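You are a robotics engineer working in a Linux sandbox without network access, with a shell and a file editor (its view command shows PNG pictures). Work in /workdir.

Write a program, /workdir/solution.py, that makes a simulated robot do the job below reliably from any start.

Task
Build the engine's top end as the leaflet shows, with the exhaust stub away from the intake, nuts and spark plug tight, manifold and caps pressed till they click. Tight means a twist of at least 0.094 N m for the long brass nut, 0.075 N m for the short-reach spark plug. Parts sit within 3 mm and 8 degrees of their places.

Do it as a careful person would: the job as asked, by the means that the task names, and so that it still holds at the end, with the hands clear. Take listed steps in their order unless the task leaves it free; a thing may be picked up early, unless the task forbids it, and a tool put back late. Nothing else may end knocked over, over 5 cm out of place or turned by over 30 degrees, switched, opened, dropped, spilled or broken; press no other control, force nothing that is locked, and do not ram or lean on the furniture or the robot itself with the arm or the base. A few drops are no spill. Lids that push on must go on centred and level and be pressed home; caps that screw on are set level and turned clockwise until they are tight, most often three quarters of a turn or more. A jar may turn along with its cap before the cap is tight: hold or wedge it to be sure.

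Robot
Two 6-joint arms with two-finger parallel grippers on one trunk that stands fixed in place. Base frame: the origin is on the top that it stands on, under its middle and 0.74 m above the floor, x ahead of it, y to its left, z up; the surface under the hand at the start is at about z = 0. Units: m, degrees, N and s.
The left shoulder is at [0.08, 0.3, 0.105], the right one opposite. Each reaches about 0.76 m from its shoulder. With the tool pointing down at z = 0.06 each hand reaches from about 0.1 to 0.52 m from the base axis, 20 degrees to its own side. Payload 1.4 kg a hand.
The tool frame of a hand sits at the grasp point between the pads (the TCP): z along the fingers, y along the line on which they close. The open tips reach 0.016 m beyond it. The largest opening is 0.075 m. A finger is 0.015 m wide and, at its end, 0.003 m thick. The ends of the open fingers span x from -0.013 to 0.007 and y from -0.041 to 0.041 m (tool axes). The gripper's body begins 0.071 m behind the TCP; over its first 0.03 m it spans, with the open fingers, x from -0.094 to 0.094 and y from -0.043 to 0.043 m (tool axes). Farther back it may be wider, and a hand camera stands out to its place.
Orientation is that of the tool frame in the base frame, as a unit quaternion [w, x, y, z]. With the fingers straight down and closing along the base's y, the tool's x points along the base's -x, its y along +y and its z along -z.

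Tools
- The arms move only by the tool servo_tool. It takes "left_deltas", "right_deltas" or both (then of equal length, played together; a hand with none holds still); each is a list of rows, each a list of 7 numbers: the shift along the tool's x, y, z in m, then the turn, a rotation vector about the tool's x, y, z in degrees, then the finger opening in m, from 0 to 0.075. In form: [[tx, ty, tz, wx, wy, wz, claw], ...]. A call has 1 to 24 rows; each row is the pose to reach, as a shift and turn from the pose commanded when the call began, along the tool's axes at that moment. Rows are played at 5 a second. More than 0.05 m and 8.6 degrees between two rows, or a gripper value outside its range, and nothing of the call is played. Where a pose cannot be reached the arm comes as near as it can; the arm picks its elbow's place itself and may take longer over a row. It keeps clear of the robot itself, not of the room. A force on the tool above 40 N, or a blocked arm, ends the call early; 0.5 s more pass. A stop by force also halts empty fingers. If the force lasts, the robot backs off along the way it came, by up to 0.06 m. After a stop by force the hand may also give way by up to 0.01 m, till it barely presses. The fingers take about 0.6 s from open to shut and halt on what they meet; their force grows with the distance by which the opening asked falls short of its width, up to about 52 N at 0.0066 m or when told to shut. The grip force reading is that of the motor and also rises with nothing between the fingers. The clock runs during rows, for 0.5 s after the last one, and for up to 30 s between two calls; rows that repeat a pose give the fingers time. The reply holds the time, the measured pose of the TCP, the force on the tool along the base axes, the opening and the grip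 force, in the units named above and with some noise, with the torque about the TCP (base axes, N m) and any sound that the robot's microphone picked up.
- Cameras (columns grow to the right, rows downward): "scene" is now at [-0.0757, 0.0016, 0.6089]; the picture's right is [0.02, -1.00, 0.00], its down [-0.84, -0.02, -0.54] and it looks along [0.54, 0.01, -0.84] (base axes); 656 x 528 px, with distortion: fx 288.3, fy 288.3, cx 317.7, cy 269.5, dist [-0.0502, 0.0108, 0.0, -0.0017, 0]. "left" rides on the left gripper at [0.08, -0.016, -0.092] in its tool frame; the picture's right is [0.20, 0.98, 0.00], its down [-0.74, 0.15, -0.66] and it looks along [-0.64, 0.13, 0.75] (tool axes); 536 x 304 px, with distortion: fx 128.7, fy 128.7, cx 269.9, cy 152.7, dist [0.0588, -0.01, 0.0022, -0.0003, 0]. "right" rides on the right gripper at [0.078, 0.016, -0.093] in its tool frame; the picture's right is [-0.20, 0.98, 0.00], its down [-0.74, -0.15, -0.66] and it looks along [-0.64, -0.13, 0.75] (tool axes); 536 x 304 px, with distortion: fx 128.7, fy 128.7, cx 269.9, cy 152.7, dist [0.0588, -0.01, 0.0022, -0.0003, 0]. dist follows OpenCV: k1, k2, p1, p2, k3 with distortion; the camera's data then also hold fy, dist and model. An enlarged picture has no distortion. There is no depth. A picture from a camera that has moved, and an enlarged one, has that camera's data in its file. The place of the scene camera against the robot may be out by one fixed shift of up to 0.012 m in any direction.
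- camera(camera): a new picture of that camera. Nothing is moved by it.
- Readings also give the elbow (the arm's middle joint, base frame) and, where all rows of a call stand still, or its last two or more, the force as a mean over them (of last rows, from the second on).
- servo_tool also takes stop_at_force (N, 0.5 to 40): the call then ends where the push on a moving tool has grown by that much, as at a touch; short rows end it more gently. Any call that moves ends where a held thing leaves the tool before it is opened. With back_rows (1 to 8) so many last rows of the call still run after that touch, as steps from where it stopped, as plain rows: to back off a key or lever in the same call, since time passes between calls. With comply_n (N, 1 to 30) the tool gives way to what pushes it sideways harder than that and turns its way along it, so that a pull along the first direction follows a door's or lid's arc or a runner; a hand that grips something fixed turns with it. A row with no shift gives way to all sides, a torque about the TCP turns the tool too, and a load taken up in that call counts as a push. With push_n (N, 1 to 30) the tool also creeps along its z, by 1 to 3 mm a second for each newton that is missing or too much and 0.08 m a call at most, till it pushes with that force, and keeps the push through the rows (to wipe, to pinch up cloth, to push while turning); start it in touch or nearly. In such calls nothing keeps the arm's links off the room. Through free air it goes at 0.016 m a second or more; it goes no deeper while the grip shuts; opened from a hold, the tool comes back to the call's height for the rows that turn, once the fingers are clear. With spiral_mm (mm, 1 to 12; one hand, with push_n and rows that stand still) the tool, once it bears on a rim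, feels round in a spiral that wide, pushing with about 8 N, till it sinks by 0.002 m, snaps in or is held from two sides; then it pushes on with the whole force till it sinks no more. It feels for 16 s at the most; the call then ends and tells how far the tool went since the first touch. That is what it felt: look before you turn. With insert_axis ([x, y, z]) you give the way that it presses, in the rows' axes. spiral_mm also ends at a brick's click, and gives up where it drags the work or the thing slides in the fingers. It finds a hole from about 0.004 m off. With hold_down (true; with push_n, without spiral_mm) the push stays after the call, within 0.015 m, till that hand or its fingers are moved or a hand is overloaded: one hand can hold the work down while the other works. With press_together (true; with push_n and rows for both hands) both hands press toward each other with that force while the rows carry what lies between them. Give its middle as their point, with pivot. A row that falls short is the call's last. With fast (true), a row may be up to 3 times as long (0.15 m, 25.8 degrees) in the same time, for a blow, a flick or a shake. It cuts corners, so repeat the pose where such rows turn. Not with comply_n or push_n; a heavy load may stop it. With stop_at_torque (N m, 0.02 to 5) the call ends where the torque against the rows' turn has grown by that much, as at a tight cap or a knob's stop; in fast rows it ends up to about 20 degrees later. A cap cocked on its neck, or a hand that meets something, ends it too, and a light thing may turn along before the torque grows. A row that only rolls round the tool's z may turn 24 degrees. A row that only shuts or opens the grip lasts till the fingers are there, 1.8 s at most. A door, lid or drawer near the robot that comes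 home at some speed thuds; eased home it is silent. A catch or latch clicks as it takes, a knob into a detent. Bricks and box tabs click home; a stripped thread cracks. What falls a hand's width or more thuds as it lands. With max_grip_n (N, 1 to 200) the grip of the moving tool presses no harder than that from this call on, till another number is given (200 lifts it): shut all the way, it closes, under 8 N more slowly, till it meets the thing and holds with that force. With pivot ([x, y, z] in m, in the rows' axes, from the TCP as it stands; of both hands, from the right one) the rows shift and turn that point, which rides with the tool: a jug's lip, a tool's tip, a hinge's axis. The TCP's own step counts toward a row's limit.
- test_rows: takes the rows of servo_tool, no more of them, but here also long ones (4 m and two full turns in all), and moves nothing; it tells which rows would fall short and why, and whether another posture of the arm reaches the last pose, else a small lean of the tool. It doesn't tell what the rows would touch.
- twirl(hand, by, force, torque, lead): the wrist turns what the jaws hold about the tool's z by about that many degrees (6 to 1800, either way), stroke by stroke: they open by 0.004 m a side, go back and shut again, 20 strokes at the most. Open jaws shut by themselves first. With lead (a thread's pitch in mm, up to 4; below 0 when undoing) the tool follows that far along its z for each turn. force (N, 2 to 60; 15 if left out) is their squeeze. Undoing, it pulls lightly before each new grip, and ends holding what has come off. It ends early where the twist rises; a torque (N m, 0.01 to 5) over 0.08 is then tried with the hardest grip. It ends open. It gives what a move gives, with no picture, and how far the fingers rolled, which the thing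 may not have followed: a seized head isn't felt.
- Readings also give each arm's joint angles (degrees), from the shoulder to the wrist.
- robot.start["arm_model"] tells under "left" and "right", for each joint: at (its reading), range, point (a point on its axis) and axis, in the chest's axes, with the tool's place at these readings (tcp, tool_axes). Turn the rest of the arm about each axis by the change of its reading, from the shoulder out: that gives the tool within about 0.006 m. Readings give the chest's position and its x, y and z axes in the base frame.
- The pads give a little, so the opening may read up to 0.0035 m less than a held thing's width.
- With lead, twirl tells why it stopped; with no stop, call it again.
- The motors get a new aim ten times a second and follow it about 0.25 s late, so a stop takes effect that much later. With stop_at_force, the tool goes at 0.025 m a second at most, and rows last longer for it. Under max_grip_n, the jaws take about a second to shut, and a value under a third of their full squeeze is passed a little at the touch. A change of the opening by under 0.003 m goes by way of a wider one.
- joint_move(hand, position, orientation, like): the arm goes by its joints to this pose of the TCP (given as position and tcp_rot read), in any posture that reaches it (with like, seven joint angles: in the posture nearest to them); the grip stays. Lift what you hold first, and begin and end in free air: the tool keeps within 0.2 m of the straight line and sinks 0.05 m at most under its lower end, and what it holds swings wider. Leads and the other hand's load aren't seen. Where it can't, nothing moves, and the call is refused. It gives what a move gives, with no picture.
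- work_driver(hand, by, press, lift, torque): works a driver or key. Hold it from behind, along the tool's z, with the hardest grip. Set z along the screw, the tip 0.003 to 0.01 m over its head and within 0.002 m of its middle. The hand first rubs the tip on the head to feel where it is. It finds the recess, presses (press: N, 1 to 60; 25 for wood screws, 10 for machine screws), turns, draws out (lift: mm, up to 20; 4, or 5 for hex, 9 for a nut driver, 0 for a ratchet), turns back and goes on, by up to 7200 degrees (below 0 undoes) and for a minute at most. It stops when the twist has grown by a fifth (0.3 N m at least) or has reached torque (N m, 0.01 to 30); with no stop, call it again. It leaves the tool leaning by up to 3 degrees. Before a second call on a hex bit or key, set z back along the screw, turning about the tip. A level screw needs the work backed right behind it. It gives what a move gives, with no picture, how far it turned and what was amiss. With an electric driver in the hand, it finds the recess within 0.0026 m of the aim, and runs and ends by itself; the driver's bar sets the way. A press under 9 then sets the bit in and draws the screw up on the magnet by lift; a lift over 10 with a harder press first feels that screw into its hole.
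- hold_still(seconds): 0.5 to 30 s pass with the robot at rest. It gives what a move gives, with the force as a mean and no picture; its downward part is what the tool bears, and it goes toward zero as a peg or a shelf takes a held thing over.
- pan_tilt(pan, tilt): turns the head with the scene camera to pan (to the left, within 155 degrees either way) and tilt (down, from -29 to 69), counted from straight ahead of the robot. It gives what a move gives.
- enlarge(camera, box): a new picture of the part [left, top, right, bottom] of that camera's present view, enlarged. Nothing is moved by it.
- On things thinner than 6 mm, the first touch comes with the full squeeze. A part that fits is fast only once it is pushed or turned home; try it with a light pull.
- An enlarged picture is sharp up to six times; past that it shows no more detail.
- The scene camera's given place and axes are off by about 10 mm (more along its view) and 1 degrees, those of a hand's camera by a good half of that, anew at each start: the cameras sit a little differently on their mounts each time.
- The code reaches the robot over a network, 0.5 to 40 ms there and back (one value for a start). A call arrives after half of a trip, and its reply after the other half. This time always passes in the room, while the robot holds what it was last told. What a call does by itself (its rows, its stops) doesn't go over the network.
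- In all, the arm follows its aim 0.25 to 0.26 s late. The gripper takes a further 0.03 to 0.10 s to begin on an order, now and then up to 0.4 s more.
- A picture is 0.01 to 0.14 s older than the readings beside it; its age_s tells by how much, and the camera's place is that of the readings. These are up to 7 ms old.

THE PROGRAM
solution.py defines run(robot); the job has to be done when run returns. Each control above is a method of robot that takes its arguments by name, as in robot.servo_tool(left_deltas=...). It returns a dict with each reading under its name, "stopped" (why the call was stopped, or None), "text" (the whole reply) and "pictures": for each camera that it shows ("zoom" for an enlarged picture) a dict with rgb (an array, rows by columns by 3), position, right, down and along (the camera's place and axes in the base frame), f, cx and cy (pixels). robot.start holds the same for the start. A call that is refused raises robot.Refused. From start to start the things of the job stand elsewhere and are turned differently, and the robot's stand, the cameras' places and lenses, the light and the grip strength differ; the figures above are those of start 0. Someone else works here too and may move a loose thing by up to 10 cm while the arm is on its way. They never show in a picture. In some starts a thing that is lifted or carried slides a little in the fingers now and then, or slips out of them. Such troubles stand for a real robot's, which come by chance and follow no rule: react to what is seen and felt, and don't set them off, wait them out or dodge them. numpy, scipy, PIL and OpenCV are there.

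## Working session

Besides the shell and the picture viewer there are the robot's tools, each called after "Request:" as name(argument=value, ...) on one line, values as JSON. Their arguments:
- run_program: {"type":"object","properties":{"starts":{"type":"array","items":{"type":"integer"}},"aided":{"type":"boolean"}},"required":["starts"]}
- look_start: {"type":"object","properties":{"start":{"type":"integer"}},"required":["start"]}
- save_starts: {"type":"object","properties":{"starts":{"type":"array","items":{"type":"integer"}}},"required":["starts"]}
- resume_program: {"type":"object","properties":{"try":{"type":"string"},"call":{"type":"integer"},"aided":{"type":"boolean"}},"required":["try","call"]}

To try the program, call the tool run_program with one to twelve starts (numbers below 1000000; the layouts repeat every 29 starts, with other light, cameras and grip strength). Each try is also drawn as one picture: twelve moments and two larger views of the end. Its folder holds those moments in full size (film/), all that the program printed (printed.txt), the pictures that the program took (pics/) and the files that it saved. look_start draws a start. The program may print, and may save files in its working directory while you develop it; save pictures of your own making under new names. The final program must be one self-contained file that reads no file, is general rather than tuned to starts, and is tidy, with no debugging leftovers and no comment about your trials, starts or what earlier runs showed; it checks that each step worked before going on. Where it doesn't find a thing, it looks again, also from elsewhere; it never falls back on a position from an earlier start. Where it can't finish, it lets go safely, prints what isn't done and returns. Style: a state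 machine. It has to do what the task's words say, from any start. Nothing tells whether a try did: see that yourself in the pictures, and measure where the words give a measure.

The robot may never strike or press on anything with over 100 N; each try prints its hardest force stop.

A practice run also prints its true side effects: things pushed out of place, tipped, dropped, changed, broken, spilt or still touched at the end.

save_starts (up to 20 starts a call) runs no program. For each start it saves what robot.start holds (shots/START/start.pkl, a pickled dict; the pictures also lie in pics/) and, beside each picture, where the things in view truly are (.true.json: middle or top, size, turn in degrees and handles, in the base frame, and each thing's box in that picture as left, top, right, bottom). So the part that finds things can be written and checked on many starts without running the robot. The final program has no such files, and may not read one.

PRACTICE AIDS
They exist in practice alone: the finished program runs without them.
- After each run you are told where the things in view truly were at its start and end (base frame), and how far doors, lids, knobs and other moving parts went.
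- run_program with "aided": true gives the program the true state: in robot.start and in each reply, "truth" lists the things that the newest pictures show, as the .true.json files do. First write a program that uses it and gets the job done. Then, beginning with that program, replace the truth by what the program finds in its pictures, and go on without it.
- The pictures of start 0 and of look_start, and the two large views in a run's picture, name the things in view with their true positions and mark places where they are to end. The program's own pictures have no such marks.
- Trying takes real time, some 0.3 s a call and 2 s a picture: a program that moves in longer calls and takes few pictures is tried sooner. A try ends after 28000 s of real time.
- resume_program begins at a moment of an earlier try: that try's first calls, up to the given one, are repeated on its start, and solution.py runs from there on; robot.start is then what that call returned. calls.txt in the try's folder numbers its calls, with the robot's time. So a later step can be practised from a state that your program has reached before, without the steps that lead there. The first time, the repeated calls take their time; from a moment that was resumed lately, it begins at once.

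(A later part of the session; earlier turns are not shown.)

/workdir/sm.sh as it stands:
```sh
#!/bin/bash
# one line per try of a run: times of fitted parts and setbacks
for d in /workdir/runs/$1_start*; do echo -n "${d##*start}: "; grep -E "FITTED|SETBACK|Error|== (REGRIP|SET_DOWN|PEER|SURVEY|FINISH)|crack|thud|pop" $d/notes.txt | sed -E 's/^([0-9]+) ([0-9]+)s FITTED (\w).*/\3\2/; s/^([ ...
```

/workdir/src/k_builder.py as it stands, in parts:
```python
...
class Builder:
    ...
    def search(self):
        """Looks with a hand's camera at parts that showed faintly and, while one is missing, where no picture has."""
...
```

Request:
run_program(starts=[108,110,111,113,114,115,90,98])

```text
start 108: the program ran to its end; ended at 1316 s after 747 calls; force stops 0; side effects: none; picture: runs/037_start108/film.png
truly, at the start (base frame, m): hollow dowel middle [0.429, -0.385, 0.01], turned 160.0 degrees; green base gasket middle [0.257, 0.13, 0.018], turned -90.0 degrees; finned cylinder middle [0.431, 0.047, 0.028], turned -30.0 degrees; copper head gasket middle [0.258, 0.24, 0.018], turned -90.0 degrees; cylinder head middle [0.484, 0.317, 0.012], turned 101.0 degrees; thick head washer middle [0.333, 0.247, 0.011], turned -91.0 degrees; thick head washer middle [0.345, 0.209, 0.019], turned -90.0 degrees; thick head washer middle [0.332, 0.145, 0.011], turned -84.0 degrees; thick head washer middle [0.345, 0.113, 0.019], turned -90.0 degrees; reed valve middle [0.314, -0.24, 0.027], turned -43.0 degrees; long brass nut middle [0.467, -0.048, 0.009], turned 8.0 degrees; long brass nut middle [0.525, -0.316, 0.009], turned -131.0 degrees; long brass nut middle [0.443, -0.21, 0.009], turned -140.0 degrees; long brass nut middle [0.462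, -0.152, 0.009], turned 23.0 degrees; short-reach spark plug middle [0.416, -0.063, 0.034], turned 172.0 degrees; orange suppressor cap middle [0.098, -0.173, 0.022], turned -167.0 degrees
truly, at the end (base frame, m): green base gasket middle [0.309, -0.045, 0.085], turned -90.0 degrees; finned cylinder middle [0.31, -0.037, 0.113], turned -90.0 degrees; copper head gasket middle [0.31, -0.044, 0.142], turned -90.0 degrees; cylinder head middle [0.31, -0.044, 0.154], turned 90.0 degrees; thick head washer middle [0.29, -0.071, 0.168], turned -126.0 degrees; thick head washer middle [0.29, -0.019, 0.168], turned -60.0 degrees; thick head washer middle [0.33, -0.019, 0.168], turned -110.0 degrees; thick head washer middle [0.33, -0.07, 0.168], turned -61.0 degrees; long brass nut middle [0.33, -0.019, 0.178], turned -12.0 degrees; long brass nut middle [0.29, -0.071, 0.178], turned -72.0 degrees; long brass nut middle [0.33, -0.071, 0.178], turned -122.0 degrees; long brass nut middle [0.29, -0.019, 0.178], turned -7.0 degrees; short-reach spark plug middle [0.31, -0.044, 0.188], turned 135.0 degrees; orange suppressor cap middle [0.31, -0.044, 0.206], turned -155.0 degrees; intake manifold middle [0.31, -0.127, 0.091], turned 50.0 degrees; red dust cap middle [0.31, -0.127, 0.105], turned -117.0 degrees
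All parts are fitted.

start 110: the program ran to its end; ended at 1364 s after 778 calls; force stops 0; side effects: none; picture: runs/037_start110/film.png
truly, at the start (base frame, m): hollow dowel middle [0.416, 0.138, 0.01], turned 93.0 degrees; hollow dowel middle [0.464, 0.084, 0.01], turned 118.0 degrees; green base gasket middle [0.283, 0.282, 0.018], turned -88.0 degrees; finned cylinder middle [0.452, 0.279, 0.028], turned -70.0 degrees; copper head gasket middle [0.272, 0.386, 0.018], turned -97.0 degrees; cylinder head middle [0.174, 0.163, 0.012], turned -47.0 degrees; thick head washer middle [0.345, 0.407, 0.019], turned -90.0 degrees; thick head washer middle [0.345, 0.359, 0.019], turned -90.0 degrees; thick head washer middle [0.345, 0.311, 0.019], turned -90.0 degrees; thick head washer middle [0.345, 0.263, 0.019], turned -90.0 degrees; reed valve middle [0.526, -0.217, 0.018], turned -155.0 degrees; long brass nut middle [0.26, -0.137, 0.018], turned 175.0 degrees; long brass nut middle [0.321, -0.348, 0.009], turned 62.0 degrees; long brass nut middle [0.407, -0.061, 0.009], turned 146.0 degrees; long brass nut middle [0.135, -0.173, 0.009], turned 162.0 degrees; short-reach spark plug middle [0.203, -0.014, 0.034], turned 47.0 degrees
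truly, at the end (base frame, m): hollow dowel middle [0.29, 0.131, 0.089], turned 8.0 degrees; hollow dowel middle [0.33, 0.079, 0.089], turned 143.0 degrees; green base gasket middle [0.309, 0.106, 0.085], turned -90.0 degrees; finned cylinder middle [0.31, 0.112, 0.113], turned -90.0 degrees; copper head gasket middle [0.31, 0.105, 0.142], turned -90.0 degrees; cylinder head middle [0.31, 0.105, 0.154], turned -90.0 degrees; thick head washer middle [0.33, 0.079, 0.168], turned 151.0 degrees; thick head washer middle [0.29, 0.131, 0.168], turned 150.0 degrees; thick head washer middle [0.33, 0.131, 0.168], turned 151.0 degrees; thick head washer middle [0.291, 0.079, 0.168], turned -44.0 degrees; long brass nut middle [0.29, 0.131, 0.178], turned -132.0 degrees; long brass nut middle [0.33, 0.131, 0.178], turned 129.0 degrees; long brass nut middle [0.33, 0.079, 0.178], turned 88.0 degrees; long brass nut middle [0.29, 0.079, 0.178], turned 70.0 degrees; short-reach spark plug middle [0.31, 0.105, 0.188], turned 57.0 degrees; orange suppressor cap middle [0.31, 0.105, 0.206], turned 77.0 degrees
Setback in APPROACH with 16 parts to go: the part isn't where it was seen
Setback in SCREW with 8 parts to go: stopped in row 9 (left hand): the held thing left the tool; the commanded pose is now the measured one
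All parts are fitted.

start 111: the program ran to its end; ended at 1447 s after 816 calls; force stops 0; side effects: none; picture: runs/037_start111/film.png
truly, at the start (base frame, m): hollow dowel middle [0.367, 0.053, 0.01], turned -77.0 degrees; hollow dowel middle [0.373, -0.357, 0.01], turned 74.0 degrees; green base gasket middle [0.23, 0.282, 0.018], turned -87.0 degrees; finned cylinder middle [0.061, 0.127, 0.028], turned -144.0 degrees; copper head gasket middle [0.226, 0.382, 0.018], turned -85.0 degrees; cylinder head middle [0.364, 0.45, 0.012], turned -166.0 degrees; thick head washer middle [0.295, 0.407, 0.019], turned -90.0 degrees; thick head washer middle [0.281, 0.36, 0.011], turned -91.0 degrees; thick head washer middle [0.295, 0.311, 0.019], turned -90.0 degrees; thick head washer middle [0.295, 0.263, 0.019], turned -90.0 degrees; reed valve middle [0.192, -0.039, 0.018], turned -160.0 degrees; long brass nut middle [0.402, -0.177, 0.009], turned -126.0 degrees; long brass nut middle [0.399, 0.124, 0.009], turned -66.0 degrees; long brass nut middle [0.154, 0.111, 0.009], turned 162.0 degrees; long brass nut middle [0.245, -0.248, 0.018], turned 53.0 degrees; short-reach spark plug middle [0.45, 0.114, 0.034], turned -9.0 degrees
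truly, at the end (base frame, m): hollow dowel middle [0.24, 0.131, 0.089], turned 37.0 degrees; green base gasket middle [0.26, 0.106, 0.085], turned -91.0 degrees; finned cylinder middle [0.26, 0.113, 0.113], turned -90.0 degrees; copper head gasket middle [0.26, 0.105, 0.142], turned 90.0 degrees; cylinder head middle [0.26, 0.105, 0.154], turned 90.0 degrees; thick head washer middle [0.28, 0.079, 0.168], turned 135.0 degrees; thick head washer middle [0.24, 0.08, 0.168], turned -160.0 degrees; thick head washer middle [0.28, 0.131, 0.168], turned 150.0 degrees; thick head washer middle [0.24, 0.131, 0.168], turned -29.0 degrees; long brass nut middle [0.28, 0.131, 0.178], turned -116.0 degrees; long brass nut middle [0.24, 0.131, 0.178], turned -100.0 degrees; long brass nut middle [0.28, 0.079, 0.178], turned -153.0 degrees; long brass nut middle [0.24, 0.079, 0.178], turned 123.0 degrees; short-reach spark plug middle [0.26, 0.105, 0.188], turned -18.0 degrees; orange suppressor cap middle [0.26, 0.105, 0.206], turned 72.0 degrees; intake manifold middle [0.26, 0.023, 0.091], turned -108.0 degrees
Setback in APPROACH with 8 parts to go: the part isn't where it was seen
All parts are fitted.

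start 113: the program ran to its end; ended at 1620 s after 909 calls; force stops 0; side effects: none; picture: runs/037_start113/film.png
truly, at the start (base frame, m): hollow dowel middle [0.345, -0.253, 0.019], turned 140.0 degrees; hollow dowel middle [0.094, -0.126, 0.01], turned 90.0 degrees; green base gasket middle [0.27, 0.234, 0.018], turned -85.0 degrees; finned cylinder middle [0.416, 0.317, 0.028], turned 101.0 degrees; copper head gasket middle [0.263, 0.339, 0.018], turned -88.0 degrees; cylinder head middle [0.447, -0.041, 0.012], turned -168.0 degrees; thick head washer middle [0.33, 0.345, 0.011], turned -89.0 degrees; thick head washer middle [0.345, 0.309, 0.019], turned -90.0 degrees; thick head washer middle [0.345, 0.261, 0.019], turned -90.0 degrees; thick head washer middle [0.345, 0.213, 0.019], turned -90.0 degrees; reed valve middle [0.177, -0.129, 0.018], turned -94.0 degrees; long brass nut middle [0.215, -0.007, 0.009], turned -79.0 degrees; long brass nut middle [0.427, -0.144, 0.009], turned -176.0 degrees; long brass nut middle [0.347, -0.047, 0.017], turned 118.0 degrees; long brass nut middle [0.518, -0.301, 0.009], turned 110.0 degrees; short-reach spark plug middle [0.417, -0.389, 0.034], turned -93.0 degrees
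truly, at the end (base frame, m): green base gasket middle [0.31, 0.055, 0.085], turned -90.0 degrees; finned cylinder middle [0.31, 0.062, 0.113], turned -90.0 degrees; copper head gasket middle [0.31, 0.056, 0.142], turned 90.0 degrees; cylinder head middle [0.31, 0.055, 0.154], turned 90.0 degrees; thick head washer middle [0.29, 0.03, 0.168], turned 156.0 degrees; thick head washer middle [0.33, 0.082, 0.168], turned -49.0 degrees; thick head washer middle [0.29, 0.081, 0.168], turned -46.0 degrees; thick head washer middle [0.33, 0.029, 0.168], turned -59.0 degrees; long brass nut middle [0.33, 0.029, 0.178], turned -91.0 degrees; long brass nut middle [0.29, 0.081, 0.178], turned -171.0 degrees; long brass nut middle [0.29, 0.029, 0.178], turned -101.0 degrees; long brass nut middle [0.33, 0.081, 0.178], turned 126.0 degrees; short-reach spark plug middle [0.31, 0.055, 0.188], turned -29.0 degrees; orange suppressor cap middle [0.31, 0.055, 0.206], turned 0.0 degrees; intake manifold middle [0.31, -0.027, 0.091], turned -48.0 degrees; red dust cap middle [0.31, -0.027, 0.105], turned 164.0 degrees
Setback in APPROACH with 16 parts to go: the part isn't where it was seen
Setback in ENTER with 8 parts to go: a pose is out of reach
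Setback in ENTER with 7 parts to go: a pose is out of reach
Setback in APPROACH with 6 parts to go: the part isn't where it was seen
All parts are fitted.

start 114: the program ran to its end; ended at 1274 s after 762 calls; force stops 0; side effects: none; picture: runs/037_start114/film.png
truly, at the start (base frame, m): hollow dowel middle [0.248, -0.014, 0.018], turned -37.0 degrees; hollow dowel middle [0.494, -0.155, 0.01], turned 98.0 degrees; green base gasket middle [0.287, 0.189, 0.017], turned -81.0 degrees; finned cylinder middle [0.465, 0.106, 0.028], turned 55.0 degrees; copper head gasket middle [0.258, 0.29, 0.018], turned -90.0 degrees; cylinder head middle [0.089, 0.126, 0.012], turned -163.0 degrees; thick head washer middle [0.345, 0.307, 0.019], turned -90.0 degrees; thick head washer middle [0.345, 0.243, 0.019], turned -91.0 degrees; thick head washer middle [0.345, 0.207, 0.019], turned -92.0 degrees; thick head washer middle [0.345, 0.163, 0.019], turned -90.0 degrees; reed valve middle [0.161, -0.109, 0.018], turned -88.0 degrees; long brass nut middle [0.337, -0.166, 0.009], turned -97.0 degrees; long brass nut middle [0.472, -0.363, 0.009], turned 173.0 degrees; long brass nut middle [0.214, -0.137, 0.009], turned -140.0 degrees; long brass nut middle [0.361, -0.459, 0.009], turned 51.0 degrees; short-reach spark plug middle [0.496, -0.315, 0.034], turned -20.0 degrees
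truly, at the end (base frame, m): green base gasket middle [0.31, 0.005, 0.085], turned -88.0 degrees; finned cylinder middle [0.31, 0.013, 0.113], turned -88.0 degrees; copper head gasket middle [0.31, 0.005, 0.142], turned -90.0 degrees; cylinder head middle [0.311, 0.005, 0.154], turned -90.0 degrees; thick head washer middle [0.29, -0.021, 0.168], turned 133.0 degrees; thick head washer middle [0.291, 0.031, 0.168], turned -51.0 degrees; thick head washer middle [0.331, 0.031, 0.168], turned -47.0 degrees; thick head washer middle [0.331, -0.021, 0.168], turned -58.0 degrees; long brass nut middle [0.29, 0.031, 0.178], turned -106.0 degrees; long brass nut middle [0.33, 0.031, 0.178], turned -128.0 degrees; long brass nut middle [0.29, -0.021, 0.178], turned -167.0 degrees; long brass nut middle [0.33, -0.021, 0.178], turned 120.0 degrees; short-reach spark plug middle [0.311, 0.005, 0.188], turned 15.0 degrees; orange suppressor cap middle [0.311, 0.005, 0.206], turned 143.0 degrees; intake manifold middle [0.31, -0.077, 0.091], turned -99.0 degrees; red dust cap middle [0.31, -0.077, 0.105], turned -80.0 degrees
Setback in APPROACH with 16 parts to go: the part isn't where it was seen
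All parts are fitted.

start 115: the program ran to its end; ended at 1378 s after 762 calls; force stops 0; side effects: none; picture: runs/037_start115/film.png
truly, at the start (base frame, m): hollow dowel middle [0.472, -0.18, 0.01], turned -48.0 degrees; hollow dowel middle [0.495, -0.105, 0.01], turned 160.0 degrees; green base gasket middle [0.293, 0.181, 0.018], turned -91.0 degrees; finned cylinder middle [0.426, 0.14, 0.028], turned 72.0 degrees; copper head gasket middle [0.27, 0.279, 0.018], turned -88.0 degrees; cylinder head middle [0.531, 0.372, 0.012], turned -34.0 degrees; thick head washer middle [0.334, 0.31, 0.014], turned -88.0 degrees; thick head washer middle [0.331, 0.247, 0.011], turned -85.0 degrees; thick head washer middle [0.345, 0.211, 0.019], turned -90.0 degrees; thick head washer middle [0.345, 0.163, 0.019], turned -90.0 degrees; reed valve middle [0.482, -0.014, 0.018], turned 158.0 degrees; long brass nut middle [0.171, -0.173, 0.009], turned -62.0 degrees; long brass nut middle [0.204, 0.018, 0.009], turned -24.0 degrees; long brass nut middle [0.344, -0.31, 0.018], turned -8.0 degrees; long brass nut middle [0.425, -0.157, 0.009], turned -74.0 degrees; short-reach spark plug middle [0.406, -0.016, 0.034], turned -155.0 degrees
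truly, at the end (base frame, m): hollow dowel middle [0.29, 0.031, 0.089], turned 73.0 degrees; green base gasket middle [0.31, 0.006, 0.085], turned -90.0 degrees; finned cylinder middle [0.31, 0.012, 0.113], turned -90.0 degrees; copper head gasket middle [0.31, 0.005, 0.142], turned 90.0 degrees; cylinder head middle [0.31, 0.005, 0.154], turned -91.0 degrees; thick head washer middle [0.29, -0.02, 0.168], turned 141.0 degrees; thick head washer middle [0.33, 0.031, 0.168], turned -71.0 degrees; thick head washer middle [0.29, 0.032, 0.168], turned -29.0 degrees; thick head washer middle [0.33, -0.021, 0.168], turned -60.0 degrees; reed valve middle [0.31, -0.077, 0.078], turned 92.0 degrees; long brass nut middle [0.33, 0.031, 0.178], turned -11.0 degrees; long brass nut middle [0.33, -0.021, 0.178], turned -64.0 degrees; long brass nut middle [0.29, -0.021, 0.178], turned -72.0 degrees; long brass nut middle [0.29, 0.031, 0.178], turned -54.0 degrees; short-reach spark plug middle [0.31, 0.005, 0.188], turned 149.0 degrees; orange suppressor cap middle [0.31, 0.005, 0.206], turned 125.0 degrees
Setback in TAKE with 10 parts to go: the fingers missed the part
All parts are fitted.

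start 90: the program ran to its end; ended at 1594 s after 918 calls; force stops 0; side effects: none; picture: runs/037_start90/film.png
truly, at the start (base frame, m): hollow dowel middle [0.42, -0.215, 0.01], turned -136.0 degrees; hollow dowel middle [0.335, -0.146, 0.019], turned 105.0 degrees; green base gasket middle [0.257, 0.28, 0.018], turned -90.0 degrees; finned cylinder middle [0.437, 0.494, 0.028], turned 109.0 degrees; copper head gasket middle [0.258, 0.39, 0.018], turned -90.0 degrees; cylinder head middle [0.421, 0.178, 0.012], turned 53.0 degrees; thick head washer middle [0.346, 0.407, 0.019], turned -91.0 degrees; thick head washer middle [0.315, 0.36, 0.011], turned -91.0 degrees; thick head washer middle [0.316, 0.327, 0.011], turned -89.0 degrees; thick head washer middle [0.33, 0.289, 0.011], turned -88.0 degrees; reed valve middle [0.23, -0.053, 0.011], turned -179.0 degrees; long brass nut middle [0.464, -0.26, 0.009], turned -158.0 degrees; long brass nut middle [0.091, -0.158, 0.009], turned 13.0 degrees; long brass nut middle [0.184, 0.187, 0.009], turned -110.0 degrees; short-reach spark plug middle [0.412, -0.081, 0.034], turned -69.0 degrees; orange suppressor cap middle [0.087, -0.079, 0.022], turned 60.0 degrees
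truly, at the end (base frame, m): green base gasket middle [0.309, 0.106, 0.085], turned -90.0 degrees; finned cylinder middle [0.309, 0.113, 0.113], turned -90.0 degrees; copper head gasket middle [0.31, 0.105, 0.142], turned 90.0 degrees; cylinder head middle [0.31, 0.105, 0.154], turned 89.0 degrees; thick head washer middle [0.29, 0.079, 0.168], turned 152.0 degrees; thick head washer middle [0.33, 0.079, 0.168], turned -144.0 degrees; thick head washer middle [0.291, 0.131, 0.168], turned -102.0 degrees; thick head washer middle [0.33, 0.132, 0.168], turned -96.0 degrees; long brass nut middle [0.29, 0.131, 0.178], turned -163.0 degrees; long brass nut middle [0.33, 0.131, 0.178], turned 98.0 degrees; long brass nut middle [0.29, 0.079, 0.178], turned 9.0 degrees; long brass nut middle [0.33, 0.079, 0.178], turned 166.0 degrees; short-reach spark plug middle [0.31, 0.105, 0.188], turned -60.0 degrees; orange suppressor cap middle [0.31, 0.105, 0.206], turned 137.0 degrees; intake manifold middle [0.31, 0.023, 0.091], turned -114.0 degrees; red dust cap middle [0.31, 0.023, 0.105], turned -4.0 degrees
Setback in OFFER with 15 parts to go: stopped in row 9 (left hand): the held thing left the tool; the commanded pose is now the measured one
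Setback in TAKE with 12 parts to go: stopped in row 2 (left hand): the held thing left the tool; the commanded pose is now the measured one
Setback in APPROACH with 10 parts to go: the part isn't where it was seen
All parts are fitted.

start 98: the program ran to its end; ended at 1379 s after 768 calls; force stops 0; side effects: none; picture: runs/037_start98/film.png
truly, at the start (base frame, m): hollow dowel middle [0.21, 0.114, 0.01], turned 129.0 degrees; hollow dowel middle [0.341, -0.27, 0.019], turned 29.0 degrees; green base gasket middle [0.257, 0.23, 0.018], turned -90.0 degrees; finned cylinder middle [0.389, 0.436, 0.028], turned 8.0 degrees; copper head gasket middle [0.284, 0.333, 0.018], turned -86.0 degrees; cylinder head middle [0.523, 0.38, 0.012], turned 65.0 degrees; thick head washer middle [0.345, 0.357, 0.019], turned -90.0 degrees; thick head washer middle [0.345, 0.309, 0.019], turned -90.0 degrees; thick head washer middle [0.332, 0.25, 0.011], turned -86.0 degrees; thick head washer middle [0.345, 0.213, 0.019], turned -90.0 degrees; reed valve middle [0.37, -0.059, 0.026], turned 36.0 degrees; long brass nut middle [0.198, 0.021, 0.009], turned -107.0 degrees; long brass nut middle [0.448, -0.25, 0.009], turned 82.0 degrees; long brass nut middle [0.162, -0.12, 0.009], turned 167.0 degrees; short-reach spark plug middle [0.423, 0.02, 0.034], turned 82.0 degrees; orange suppressor cap middle [0.427, -0.032, 0.022], turned 78.0 degrees
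truly, at the end (base frame, m): green base gasket middle [0.31, 0.056, 0.085], turned -91.0 degrees; finned cylinder middle [0.309, 0.063, 0.113], turned -90.0 degrees; copper head gasket middle [0.311, 0.055, 0.142], turned 90.0 degrees; cylinder head middle [0.31, 0.054, 0.154], turned -90.0 degrees; thick head washer middle [0.33, 0.081, 0.168], turned 17.0 degrees; thick head washer middle [0.29, 0.081, 0.168], turned 145.0 degrees; thick head washer middle [0.29, 0.03, 0.168], turned -113.0 degrees; thick head washer middle [0.331, 0.029, 0.168], turned -43.0 degrees; long brass nut middle [0.29, 0.029, 0.178], turned 146.0 degrees; long brass nut middle [0.33, 0.029, 0.178], turned -95.0 degrees; long brass nut middle [0.33, 0.081, 0.178], turned 123.0 degrees; long brass nut middle [0.29, 0.081, 0.178], turned -156.0 degrees; short-reach spark plug middle [0.31, 0.054, 0.188], turned 103.0 degrees; orange suppressor cap middle [0.31, 0.054, 0.206], turned 121.0 degrees; intake manifold middle [0.31, -0.027, 0.091], turned 76.0 degrees; red dust cap middle [0.31, -0.027, 0.105], turned 26.0 degrees
All parts are fitted.
```

```bash
cd /workdir && cp -r src src_037 && ./sm.sh 037; python3 - <<'EOF'
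import glob,re
for d in sorted(glob.glob('/workdir/runs/03[67]_*')):
    L=open(d+'/notes.txt').read().splitlines()
    out=[];cur=[];chk=''
    pr=[]
    for l in L:
        m=re.search(r'tighten (\S+) lag (\S+) Mz (\S+)',l)
        if m: cur.append((float(m[1]),float(m[3])))
        m=re.search(r' press (\d+)',l)
        if m: pr.append(m[1])
        m=re.search(r'check .*\] \[(\S+) (\S+) (\S+) ',l)
        if m: chk=m[3]
        if 'FITTED' in l:
            if cur: out.append(f"{max(abs(c[1]) for c in cur):.2f}/{len(cur)}")
            elif re.search('cap|manifold|reed',l): out.append(f"{l.split()[3][:3]}:{chk}:{pr[-1] if pr else '-'}")
            cur=[];pr=[]
    print(d[-12:],' '.join(out))
EOF
```

```text
108: d111 d153 b213 c246 h276 h302 w356 w405 w490 w562 n689 n811 n935 n1059 s1157 s1193 r1230 m1272 r1309 <745 FINISH> wall 2361 cpu 286
110: d157 d211 b256 [175 part isn't where it was seen ] <175 SURVEY> c309 h341 h381 w434 w482 w521 w552 n681 [475 stopped in row 9 (left hand): the ] <480 REGRIP> n817 n964 n1095 s1199 s1235 r1267 m1307 r1355 <776 FINISH> wall 2273 cpu 187
111: d113 d163 b206 c242 h272 h304 w361 w415 w478 w540 n661 [407 part isn't where it was seen ] <407 SURVEY> n835 n987 n1118 s1221 <664 SET_DOWN> s1326 r1364 m1398 r1438 <814 FINISH> wall 2504 cpu 239
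113: d191 d234 b278 [193 part isn't where it was seen ] <193 SURVEY> <216 SET_DOWN> c375 h411 h457 w512 w560 w599 w675 n812 [513 a pose is out of reach ] <518 REGRIP> n954 [573 a pose is out of reach ] <578 REGRIP> n1096 [621 part isn't where it was seen ] <621 SURVEY> <671 SET_DOWN> n1349 s1458 s1500 r1534 m1569 r1612 <907 FINISH> wall 2752 cpu 255
114: d119 d168 b208 [156 part isn't where it was seen ] <156 SURVEY> c274 h307 h338 w379 w411 w454 w490 n622 n752 n889 n1012 s1118 s1156 r1189 m1236 r1267 <760 FINISH> wall 2350 cpu 175
115: d121 d164 b202 c243 h281 h308 w362 w415 w495 [329 fingers missed the part ] w587 n728 n868 n1002 n1133 s1236 s1273 r1307 m1336 r1370 <760 FINISH> wall 2397 cpu 270
90: d172 d232 b276 c319 [243 stopped in row 9 (left hand): the ] <244 SURVEY> h378 h409 w464 [347 stopped in row 2 (left hand): the ] w600 w668 [426 part isn't where it was seen ] <426 SURVEY> w727 n861 n994 n1127 <648 SET_DOWN> n1306 s1419 s1458 r1502 m1547 r1587 <916 FINISH> wall 2692 cpu 334
98: d156 d207 b245 c278 h315 h348 w397 w447 w498 w563 n687 n814 n950 <530 SET_DOWN> n1115 s1214 s1258 r1290 m1333 r1372 <766 FINISH> wall 2427 cpu 253
036_start101 0.20/4 0.18/3 0.32/3 0.21/3 0.21/2 sup:-0.10:10 ree:0.29:- man:-0.18:6 red:-0.49:14
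036_start102 0.27/3 0.23/3 0.31/5 0.34/4 0.23/2 sup:-0.06:14 ree:0.42:- man:-0.45:6 red:-0.56:14
036_start106 0.28/3 0.31/4 0.37/4 0.35/4 0.30/1 sup:-0.13:14 ree:0.82:- man:-0.02:- red:-0.28:10
036_start107 0.25/3 0.19/2 0.27/7 0.21/3 0.23/6 sup:-0.16:10 ree:0.53:- man:-0.14:- red:-0.42:10
036_start109 0.26/3 0.29/3 0.18/2 0.25/8 0.24/2 sup:0.36:10 ree:0.56:- man:-0.15:6 red:-0.35:-
/036_start93 0.40/3 0.20/4 0.23/4 0.36/4 0.23/2 sup:0.72:14 ree:0.35:- man:-0.06:6 red:-0.26:10
/036_start94 0.26/4 0.24/8 0.30/3 0.29/4 0.40/2 sup:0.84:10 ree:0.47:- man:-0.39:- red:-0.45:10
/036_start99 0.31/3 0.35/3 0.28/5 0.28/3 0.37/11 sup:0.58:- ree:0.46:- man:-0.42:6 red:-0.24:14
037_start108 0.28/3 0.23/4 0.32/4 0.32/4 0.28/1 sup:0.19:10 ree:0.44:- man:-0.28:6 red:-0.13:14
037_start110 0.18/3 0.33/2 0.30/2 0.24/3 0.28/1 sup:0.15:10 ree:0.46:- man:-0.10:- red:-0.26:14
037_start111 0.27/3 0.27/4 0.21/3 0.36/4 0.25/2 sup:0.68:10 ree:0.29:- man:-0.22:- red:-0.31:14
037_start113 0.22/3 0.30/3 0.29/3 0.23/3 0.26/1 sup:0.43:10 ree:0.60:- man:0.21:- red:-0.42:14
037_start114 0.25/3 0.20/2 0.18/4 0.21/2 0.23/2 sup:0.00:10 ree:0.36:- man:0.05:- red:-0.36:14
037_start115 0.27/3 0.24/8 0.33/4 0.24/4 0.18/1 sup:0.92:10 ree:0.42:- man:0.05:- red:-0.48:14
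/037_start90 0.26/3 0.18/3 0.29/4 0.24/8 0.42/6 sup:0.13:10 ree:0.17:- man:-0.26:6 red:-0.31:10
/037_start98 0.15/3 0.20/3 0.20/8 0.25/3 0.23/2 sup:-0.24:14 ree:0.03:- man:0.30:- red:-0.36:14
```

```bash
cd /workdir && grep -n -B12 -A22 "SETBACK a pose" runs/037_start113/notes.txt | grep -v anchor | cut -d- -f2- | cut -c1-170 | head -70; echo; grep -B3 -A26 "SETBACK stopped" runs/037_start110/notes.txt | grep -v anchor | cut -c1-170
```

```text
501 827s == OFFER nut
501 827s placing 2.48 60.00 0 (54, 54)
508 834s inspect 0.74 [0.50 0.66 0.83] [-0.65 -0.09 -0.35 -30.0 -0.06 -51.6]
508 834s placing 2.48 120.00 0 (54, 54)
508 834s == ALIGN nut
511 837s settled 3 [0.12 -0.21 -0.17] trim [0.45 0.10 2.62]
511 837s == ENTER nut
512 838s peck [0.30 0.84 6.99 0.04 0.10 -0.21] sunk 2.01
579:513 841s SETBACK a pose is out of reach 
513 841s == RECOVER nut
513 841s == RELEASE nut
513 841s released [-0.72 -0.14 7.50 -0.47 0.96 -53.6]
515 845s == CHECK nut
518 845s check nut 0.76 [0.65 0.76 0.85] [0.05 0.18 6.04 0.40 -0.14 7.22] home 0.41
518 845s == REGRIP nut
518 845s regrip 2.35 35.00 0 (60, 60)
519 848s settled 1 [0.49 0.25 -0.17] trim [0.45 0.10 2.62]
521 849s settled 2 [-1.75 0.20 -0.97] trim [-2.00 0.39 1.71]
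522 850s == ENTER nut
523 851s peck [0.49 0.50 6.68 -0.09 0.18 0.04] sunk 2.32
525 855s pull 6.65 [-0.09 -0.02 7.76 -1.33 0.19 -60.2] 12.20
526 856s == SCREW nut
527 858s swung 6.00 [3.05 -1.25 -2.83] [-0.47 -0.24 0.29]
528 862s swung 5.67 [3.29 -1.91 -2.13] [1.17 -1.19 -0.77]
529 867s swung 5.33 [-1.43 -0.28 -0.13] [0.46 -1.33 -0.84]
530 871s swung 5.00 [-0.32 1.53 0.21] [0.30 -0.56 -0.73]
531 876s swung 4.67 [0.93 -0.27 -1.85] [0.76 -0.70 -1.66]
532 880s swung 4.33 [-0.65 -0.04 0.83] [0.44 -0.72 -1.25]
533 885s swung 4.00 [0.63 -1.31 -0.32] [0.75 -1.37 -1.40]
-
561 967s closed 11.90 [-0.05 0.32 0.90 0.12 -0.13 -0.02]
563 969s == OFFER nut
563 969s placing 2.97 120.00 0 (48, 54)
568 972s inspect 0.74 [0.65 0.53 0.80] [-0.92 -0.18 -0.47 0.28 0.37 0.03]
568 972s placing 2.77 120.00 0 (48, 60)
568 972s == ALIGN nut
571 976s settled 3 [-0.14 -0.59 -0.12] trim [-1.85 0.54 2.64]
571 976s == ENTER nut
572 977s peck [-0.12 1.42 6.80 -0.17 -0.02 -0.07] sunk 2.20
646:573 979s SETBACK a pose is out of reach 
573 979s == RECOVER nut
573 979s == RELEASE nut
573 979s released [-0.47 0.17 7.03 -0.81 0.36 -60.2]
575 984s == CHECK nut
578 984s check nut 0.55 [0.24 0.64 0.71] [-0.17 -0.93 6.38 -0.24 0.10 1.35] home 0.31
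578 984s == REGRIP nut
578 984s regrip 2.84 40.00 0 (54, 60)
580 987s settled 2 [0.42 -0.47 0.67] trim [-0.76 -0.52 2.31]
581 988s settled 1 [0.93 0.50 1.37] trim [-0.76 -0.52 2.31]
582 989s == ENTER nut
583 990s peck [-0.04 -1.04 4.97 -0.43 0.15 -0.12] sunk 4.03
585 994s pull 4.58 [-1.83 -0.31 6.25 -0.90 0.66 -60.0] 12.50
586 994s == SCREW nut
587 997s swung 6.00 [1.82 0.14 -4.93] [0.15 -0.45 -0.16]
588 1002s swung 5.68 [0.11 -0.92 -0.36] [0.21 -0.91 -0.34]
589 1006s swung 5.37 [0.42 -0.31 -0.55] [0.42 -1.06 -0.61]
590 1011s swung 5.05 [2.68 -0.76 1.08] [1.76 -1.44 -0.08]
591 1015s swung 4.73 [0.02 -0.99 -1.35] [1.77 -1.94 -0.75]
592 1020s swung 4.42 [-2.15 0.37 1.04] [0.69 -1.75 -0.23]
593 1024s swung 4.10 [-0.27 0.09 -0.26] [0.56 -1.71 -0.36]
594 1029s swung 3.78 [0.23 0.10 -1.14] [0.67 -1.66 -0.93]

472 790s swung 0.33 [-0.24 -1.43 -0.50] [-0.21 -0.30 0.10]
473 795s swung 0.00 [-0.08 0.82 -0.19] [-0.25 0.11 0.01]
474 798s !! {'stopped': 'stopped in row 9 (left hand): the held thing left the tool; the commanded pose is now the measured one'}
475 799s SETBACK stopped in row 9 (left hand): the held thing left the tool; the commanded pose is now the measured one 
475 799s == RECOVER nut
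475 799s == RELEASE nut
475 799s released [1.09 -12.5 2.41 -2.68 -1.71 -55.5]
477 803s == CHECK nut
480 803s check nut 0.57 [0.74 0.11 0.71] [0.30 0.06 0.20 -0.11 -0.46 -1.86] home 0.56
480 803s == REGRIP nut
480 803s regrip 1.36 20.00 0 (60, 72)
482 807s settled 2 [-0.08 0.13 -0.37] trim [-0.96 -0.35 1.08]
483 808s settled 1 [1.02 -0.93 -1.10] trim [-0.96 -0.35 1.08]
485 810s swung 0 [0.78 -0.60 -1.59] [-0.57 -0.65 0.28]
485 810s == TIGHTEN nut
487 813s tighten 12.70 lag 1.14 Mz 0.33 [-1.15 0.01 1.33]
488 814s tighten 13.60 lag 1.40 Mz 0.30 [-0.27 0.32 1.32]
488 814s == RELEASE nut
488 814s released [-0.27 0.32 1.32 -0.05 -0.10 31.4]
490 817s == CHECK nut
493 817s check nut 0.58 [0.75 0.18 0.71] [-0.01 0.15 0.44 -0.33 -0.41 48.7] home 0.47
493 817s FITTED nut
493 817s == CHOOSE nut
493 817s plan 5.70 right -40 spare 14 shallow 0 slide 0 lift -6.0 bite 6.1 tips 40.0 False [11.3 -453.6 9.00] None
493 817s == APPROACH nut
496 825s refind nut 0.68 [0.77 -0.84 -1.08] z -1.11 tilt 0.28 unrest 1.11
```

```bash
cd /workdir && python3 build.py final && python3 dev/names.py | head -3; python3 -c "import solution"; grep -nE "note\(|DEV|mark_|mark\(|traceback|snapshot|called\(|open\(|truth|\.number|#D|import " solution.py; awk 'length>125' solution.py | wc -l; grep -n "#" solution.py | grep -v "# --" | head -40; sed -n 60,216p src/a_geometry.py | grep -v '#D$'
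```

```text
2730 lines
undefined set()
unused ['_', '__add__', '__init__', '__radd__', 'align', 'approach', 'check', 'choose', 'drag', 'finish', 'offer', 'peer', 'regrip', 'run', 'screw', 'search', 'survey', 'take', 'wake']
2:import collections
3:import copy
4:import enum
5:import itertools
6:import math
7:import re
9:import cv2
10:import numpy as np
5
220:# Its frame lies on the table under the bore: x away from the robot, the intake toward -y.
def norm(v):
    return float(np.linalg.norm(v))


def nudged(T, step):
    """T shifted by step[:3] and turned about its own origin by step[3:], both in outer axes."""
    return pose(rot(step[3:6]) @ T[:3, :3], T[:3, 3] + step[:3])


def about(T, middle):
    """The poses that small steps about a point of it give to a frame, as a function of the step."""
    centred, back = T @ shift(*middle), shift(*-np.asarray(middle))
    return lambda x: nudged(centred, x) @ back


def gap(A, B):
    """The step that nudges A onto B."""
    return np.r_[B[:3, 3] - A[:3, 3], rotvec(B[:3, :3] @ A[:3, :3].T)]


def spread_in(T, deviations):
    """The covariance of a step with these deviations along and about the axes of a pose."""
    axes = np.kron(np.eye(2), T[:3, :3]) * deviations
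    return axes @ axes.T


def yaw_of(T):
    return math.degrees(math.atan2(T[1, 0] - T[0, 1], T[0, 0] + T[1, 1]))


def tilt_of(T):
    return math.degrees(math.acos(max(-1.0, min(1.0, T[2, 2]))))


# ---------------------------------------------------------------- shapes

def circle(radius, z, sides=24):
    a = (np.arange(sides) + 0.5) * 2 * np.pi / sides
    return np.c_[radius * np.cos(a), radius * np.sin(a), np.full(sides, z)]


def oblong(length, width, z, corner=0.0):
    arc = np.radians([0, 22.5, 45, 67.5, 90] if corner else [45])
    points = [(sx * (length / 2 - corner) + corner * math.cos(a), sy * (width / 2 - corner) + corner * math.sin(a), z)
              for k, (sx, sy) in enumerate(((1, 1), (-1, 1), (-1, -1), (1, -1))) for a in arc + k * np.pi / 2]
    return np.array(points)


class Shape:
    """Four-cornered faces, and points along their edges with the normals on either side."""

    def __init__(self, faces, edges):
        self.faces = faces
        self.normals = unit(np.cross(faces[:, 2] - faces[:, 0], faces[:, 3] - faces[:, 1]))
        self.edges = edges

    def __add__(self, other):
        return Shape(np.concatenate([self.faces, other.faces]), np.concatenate([self.edges, other.edges]))

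    def __radd__(self, other):
        return self

    def moved(self, T):
        edges = self.edges @ T[:3, :3].T
        edges[:, 0] += T[:3, 3]
        faces = apply(T, self.faces)
        return Shape(faces if np.linalg.det(T) > 0 else faces[:, ::-1], edges)

    def at(self, x=0.0, y=0.0, z=0.0):
        return self.moved(shift(x, y, z))

    def where(self, keep):
        """The same body with only those edge points for which keep(x, y, z) holds."""
        return Shape(self.faces, self.edges[keep(*self.edges[:, 0].T)])

    def dots(self, spacing):
        """Points all over the skin, about that far apart."""
        points = [self.faces.reshape(-1, 3)]
        for a, b, c, d in self.faces:
            u = np.linspace(0, 1, 2 + int(max(norm(b - a), norm(c - d)) / spacing))[:, None, None]
            v = np.linspace(0, 1, 2 + int(max(norm(d - a), norm(c - b)) / spacing))[:, None]
            points.append(((a + u * (b - a)) * (1 - v) + (d + u * (c - d)) * v).reshape(-1, 3))
        points = np.concatenate(points)
        return points[np.unique(np.floor(points / (0.75 * spacing)), axis=0, return_index=True)[1]]


def loft(rings, step=2.5):
    """The skin over anticlockwise rings that run up the outside of a body."""
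    rings = np.array(rings, float)
    after = np.roll(rings, -1, 1)
    faces = np.stack([rings[:-1], after[:-1], after[1:], rings[1:]], 2)
    normals = unit(np.cross(faces[:, :, 2] - faces[:, :, 0], faces[:, :, 3] - faces[:, :, 1]))
    first = 0 if np.allclose(rings[0], rings[-1]) else 1
    lines = [np.stack([rings[:-1], after[:-1], np.roll(normals, 1, 0), normals], 2)[first:],
             np.stack([rings[:-1], rings[1:], np.roll(normals, 1, 1), normals], 2)]
    lines = np.concatenate([each.reshape(-1, 4, 3) for each in lines])
    lines = lines[(lines[:, 2] * lines[:, 3]).sum(1) < 0.9995]
    counts = np.ceil(np.linalg.norm(lines[:, 1] - lines[:, 0], axis=1) / step).astype(int)
    edges = np.repeat(lines, counts, 0)
    along = np.concatenate([(np.arange(n) + 0.5) / n for n in counts])
    edges[:, 1] -= edges[:, 0]
    edges[:, 0] += along[:, None] * edges[:, 1]
    edges[:, 1] = unit(edges[:, 1])
    return Shape(faces.reshape(-1, 4, 3), edges)


def lathe(profile, sides=24, step=2.5):
    return loft([circle(r, z, sides) for r, z in profile], step)


def prism(ring, top, step=2.5):
    up = np.array([0, 0, top - ring[0, 2]])
    middle = np.broadcast_to(ring.mean(0), ring.shape)
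    return loft([middle, ring, ring + up, middle + up], step)


def block(length, width, bottom, top, corner=0.0, step=2.5):
    return prism(oblong(length, width, bottom, corner), top, step)


def rim(ring, step=2.5):
    """The edge of a hole in a face that looks up."""
    edges = prism(ring - (0, 0, 1), ring[0, 2], step).edges
    edges = edges[edges[:, 0, 2] > ring[0, 2] - 0.01]
    edges[:, 2], edges[:, 3] = (0, 0, 1), (0, 0, 0.5)
    return Shape(np.zeros((0, 4, 3)), edges)


def hidden(points, eye, bodies, slack=0.7):
    """Which of the points lie behind one of the bodies, each a (shape, pose), as seen from the eye."""
    rays = (points - eye).astype(np.float32)
    rays *= 1 - slack / np.linalg.norm(rays, axis=1, keepdims=True)
    covered = np.zeros(len(points), bool)
    for shape, T in bodies:
        faces = shape.faces - apply(inv(T), eye)
        depth = (faces[:, 0] * shape.normals).sum(1)
        front = depth < 0
        faces = faces[front]
        own = rays @ T[:3, :3].astype(np.float32)
        inside = own @ (shape.normals[front] / depth[front, None]).T.astype(np.float32) > 1
        walls = np.cross(faces, np.roll(faces, -1, 1)).astype(np.float32)
        for k in range(4):
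            inside &= own @ walls[:, k].T <= 0
        covered |= inside.any(1)
    return covered


def outline(shape, T, eye, others=(), most=500):
    """The edge points of a shape that show from the eye, and their directions, in the shape's frame."""
    point, along, first, second = shape.edges.transpose(1, 0, 2)
    sight = apply(inv(T), eye) - point
    a, b = (first * sight).sum(1) > 0, (second * sight).sum(1) > 0
    chosen = np.flatnonzero((a != b) | (a & ((first * second).sum(1) < 0.85)))
    if len(chosen) > most:
        chosen = chosen[np.linspace(0, len(chosen) - 1, most).astype(int)]
    chosen = chosen[~hidden(apply(T, point[chosen]), eye, [(shape, T), *others])]
    return point[chosen], along[chosen]
```

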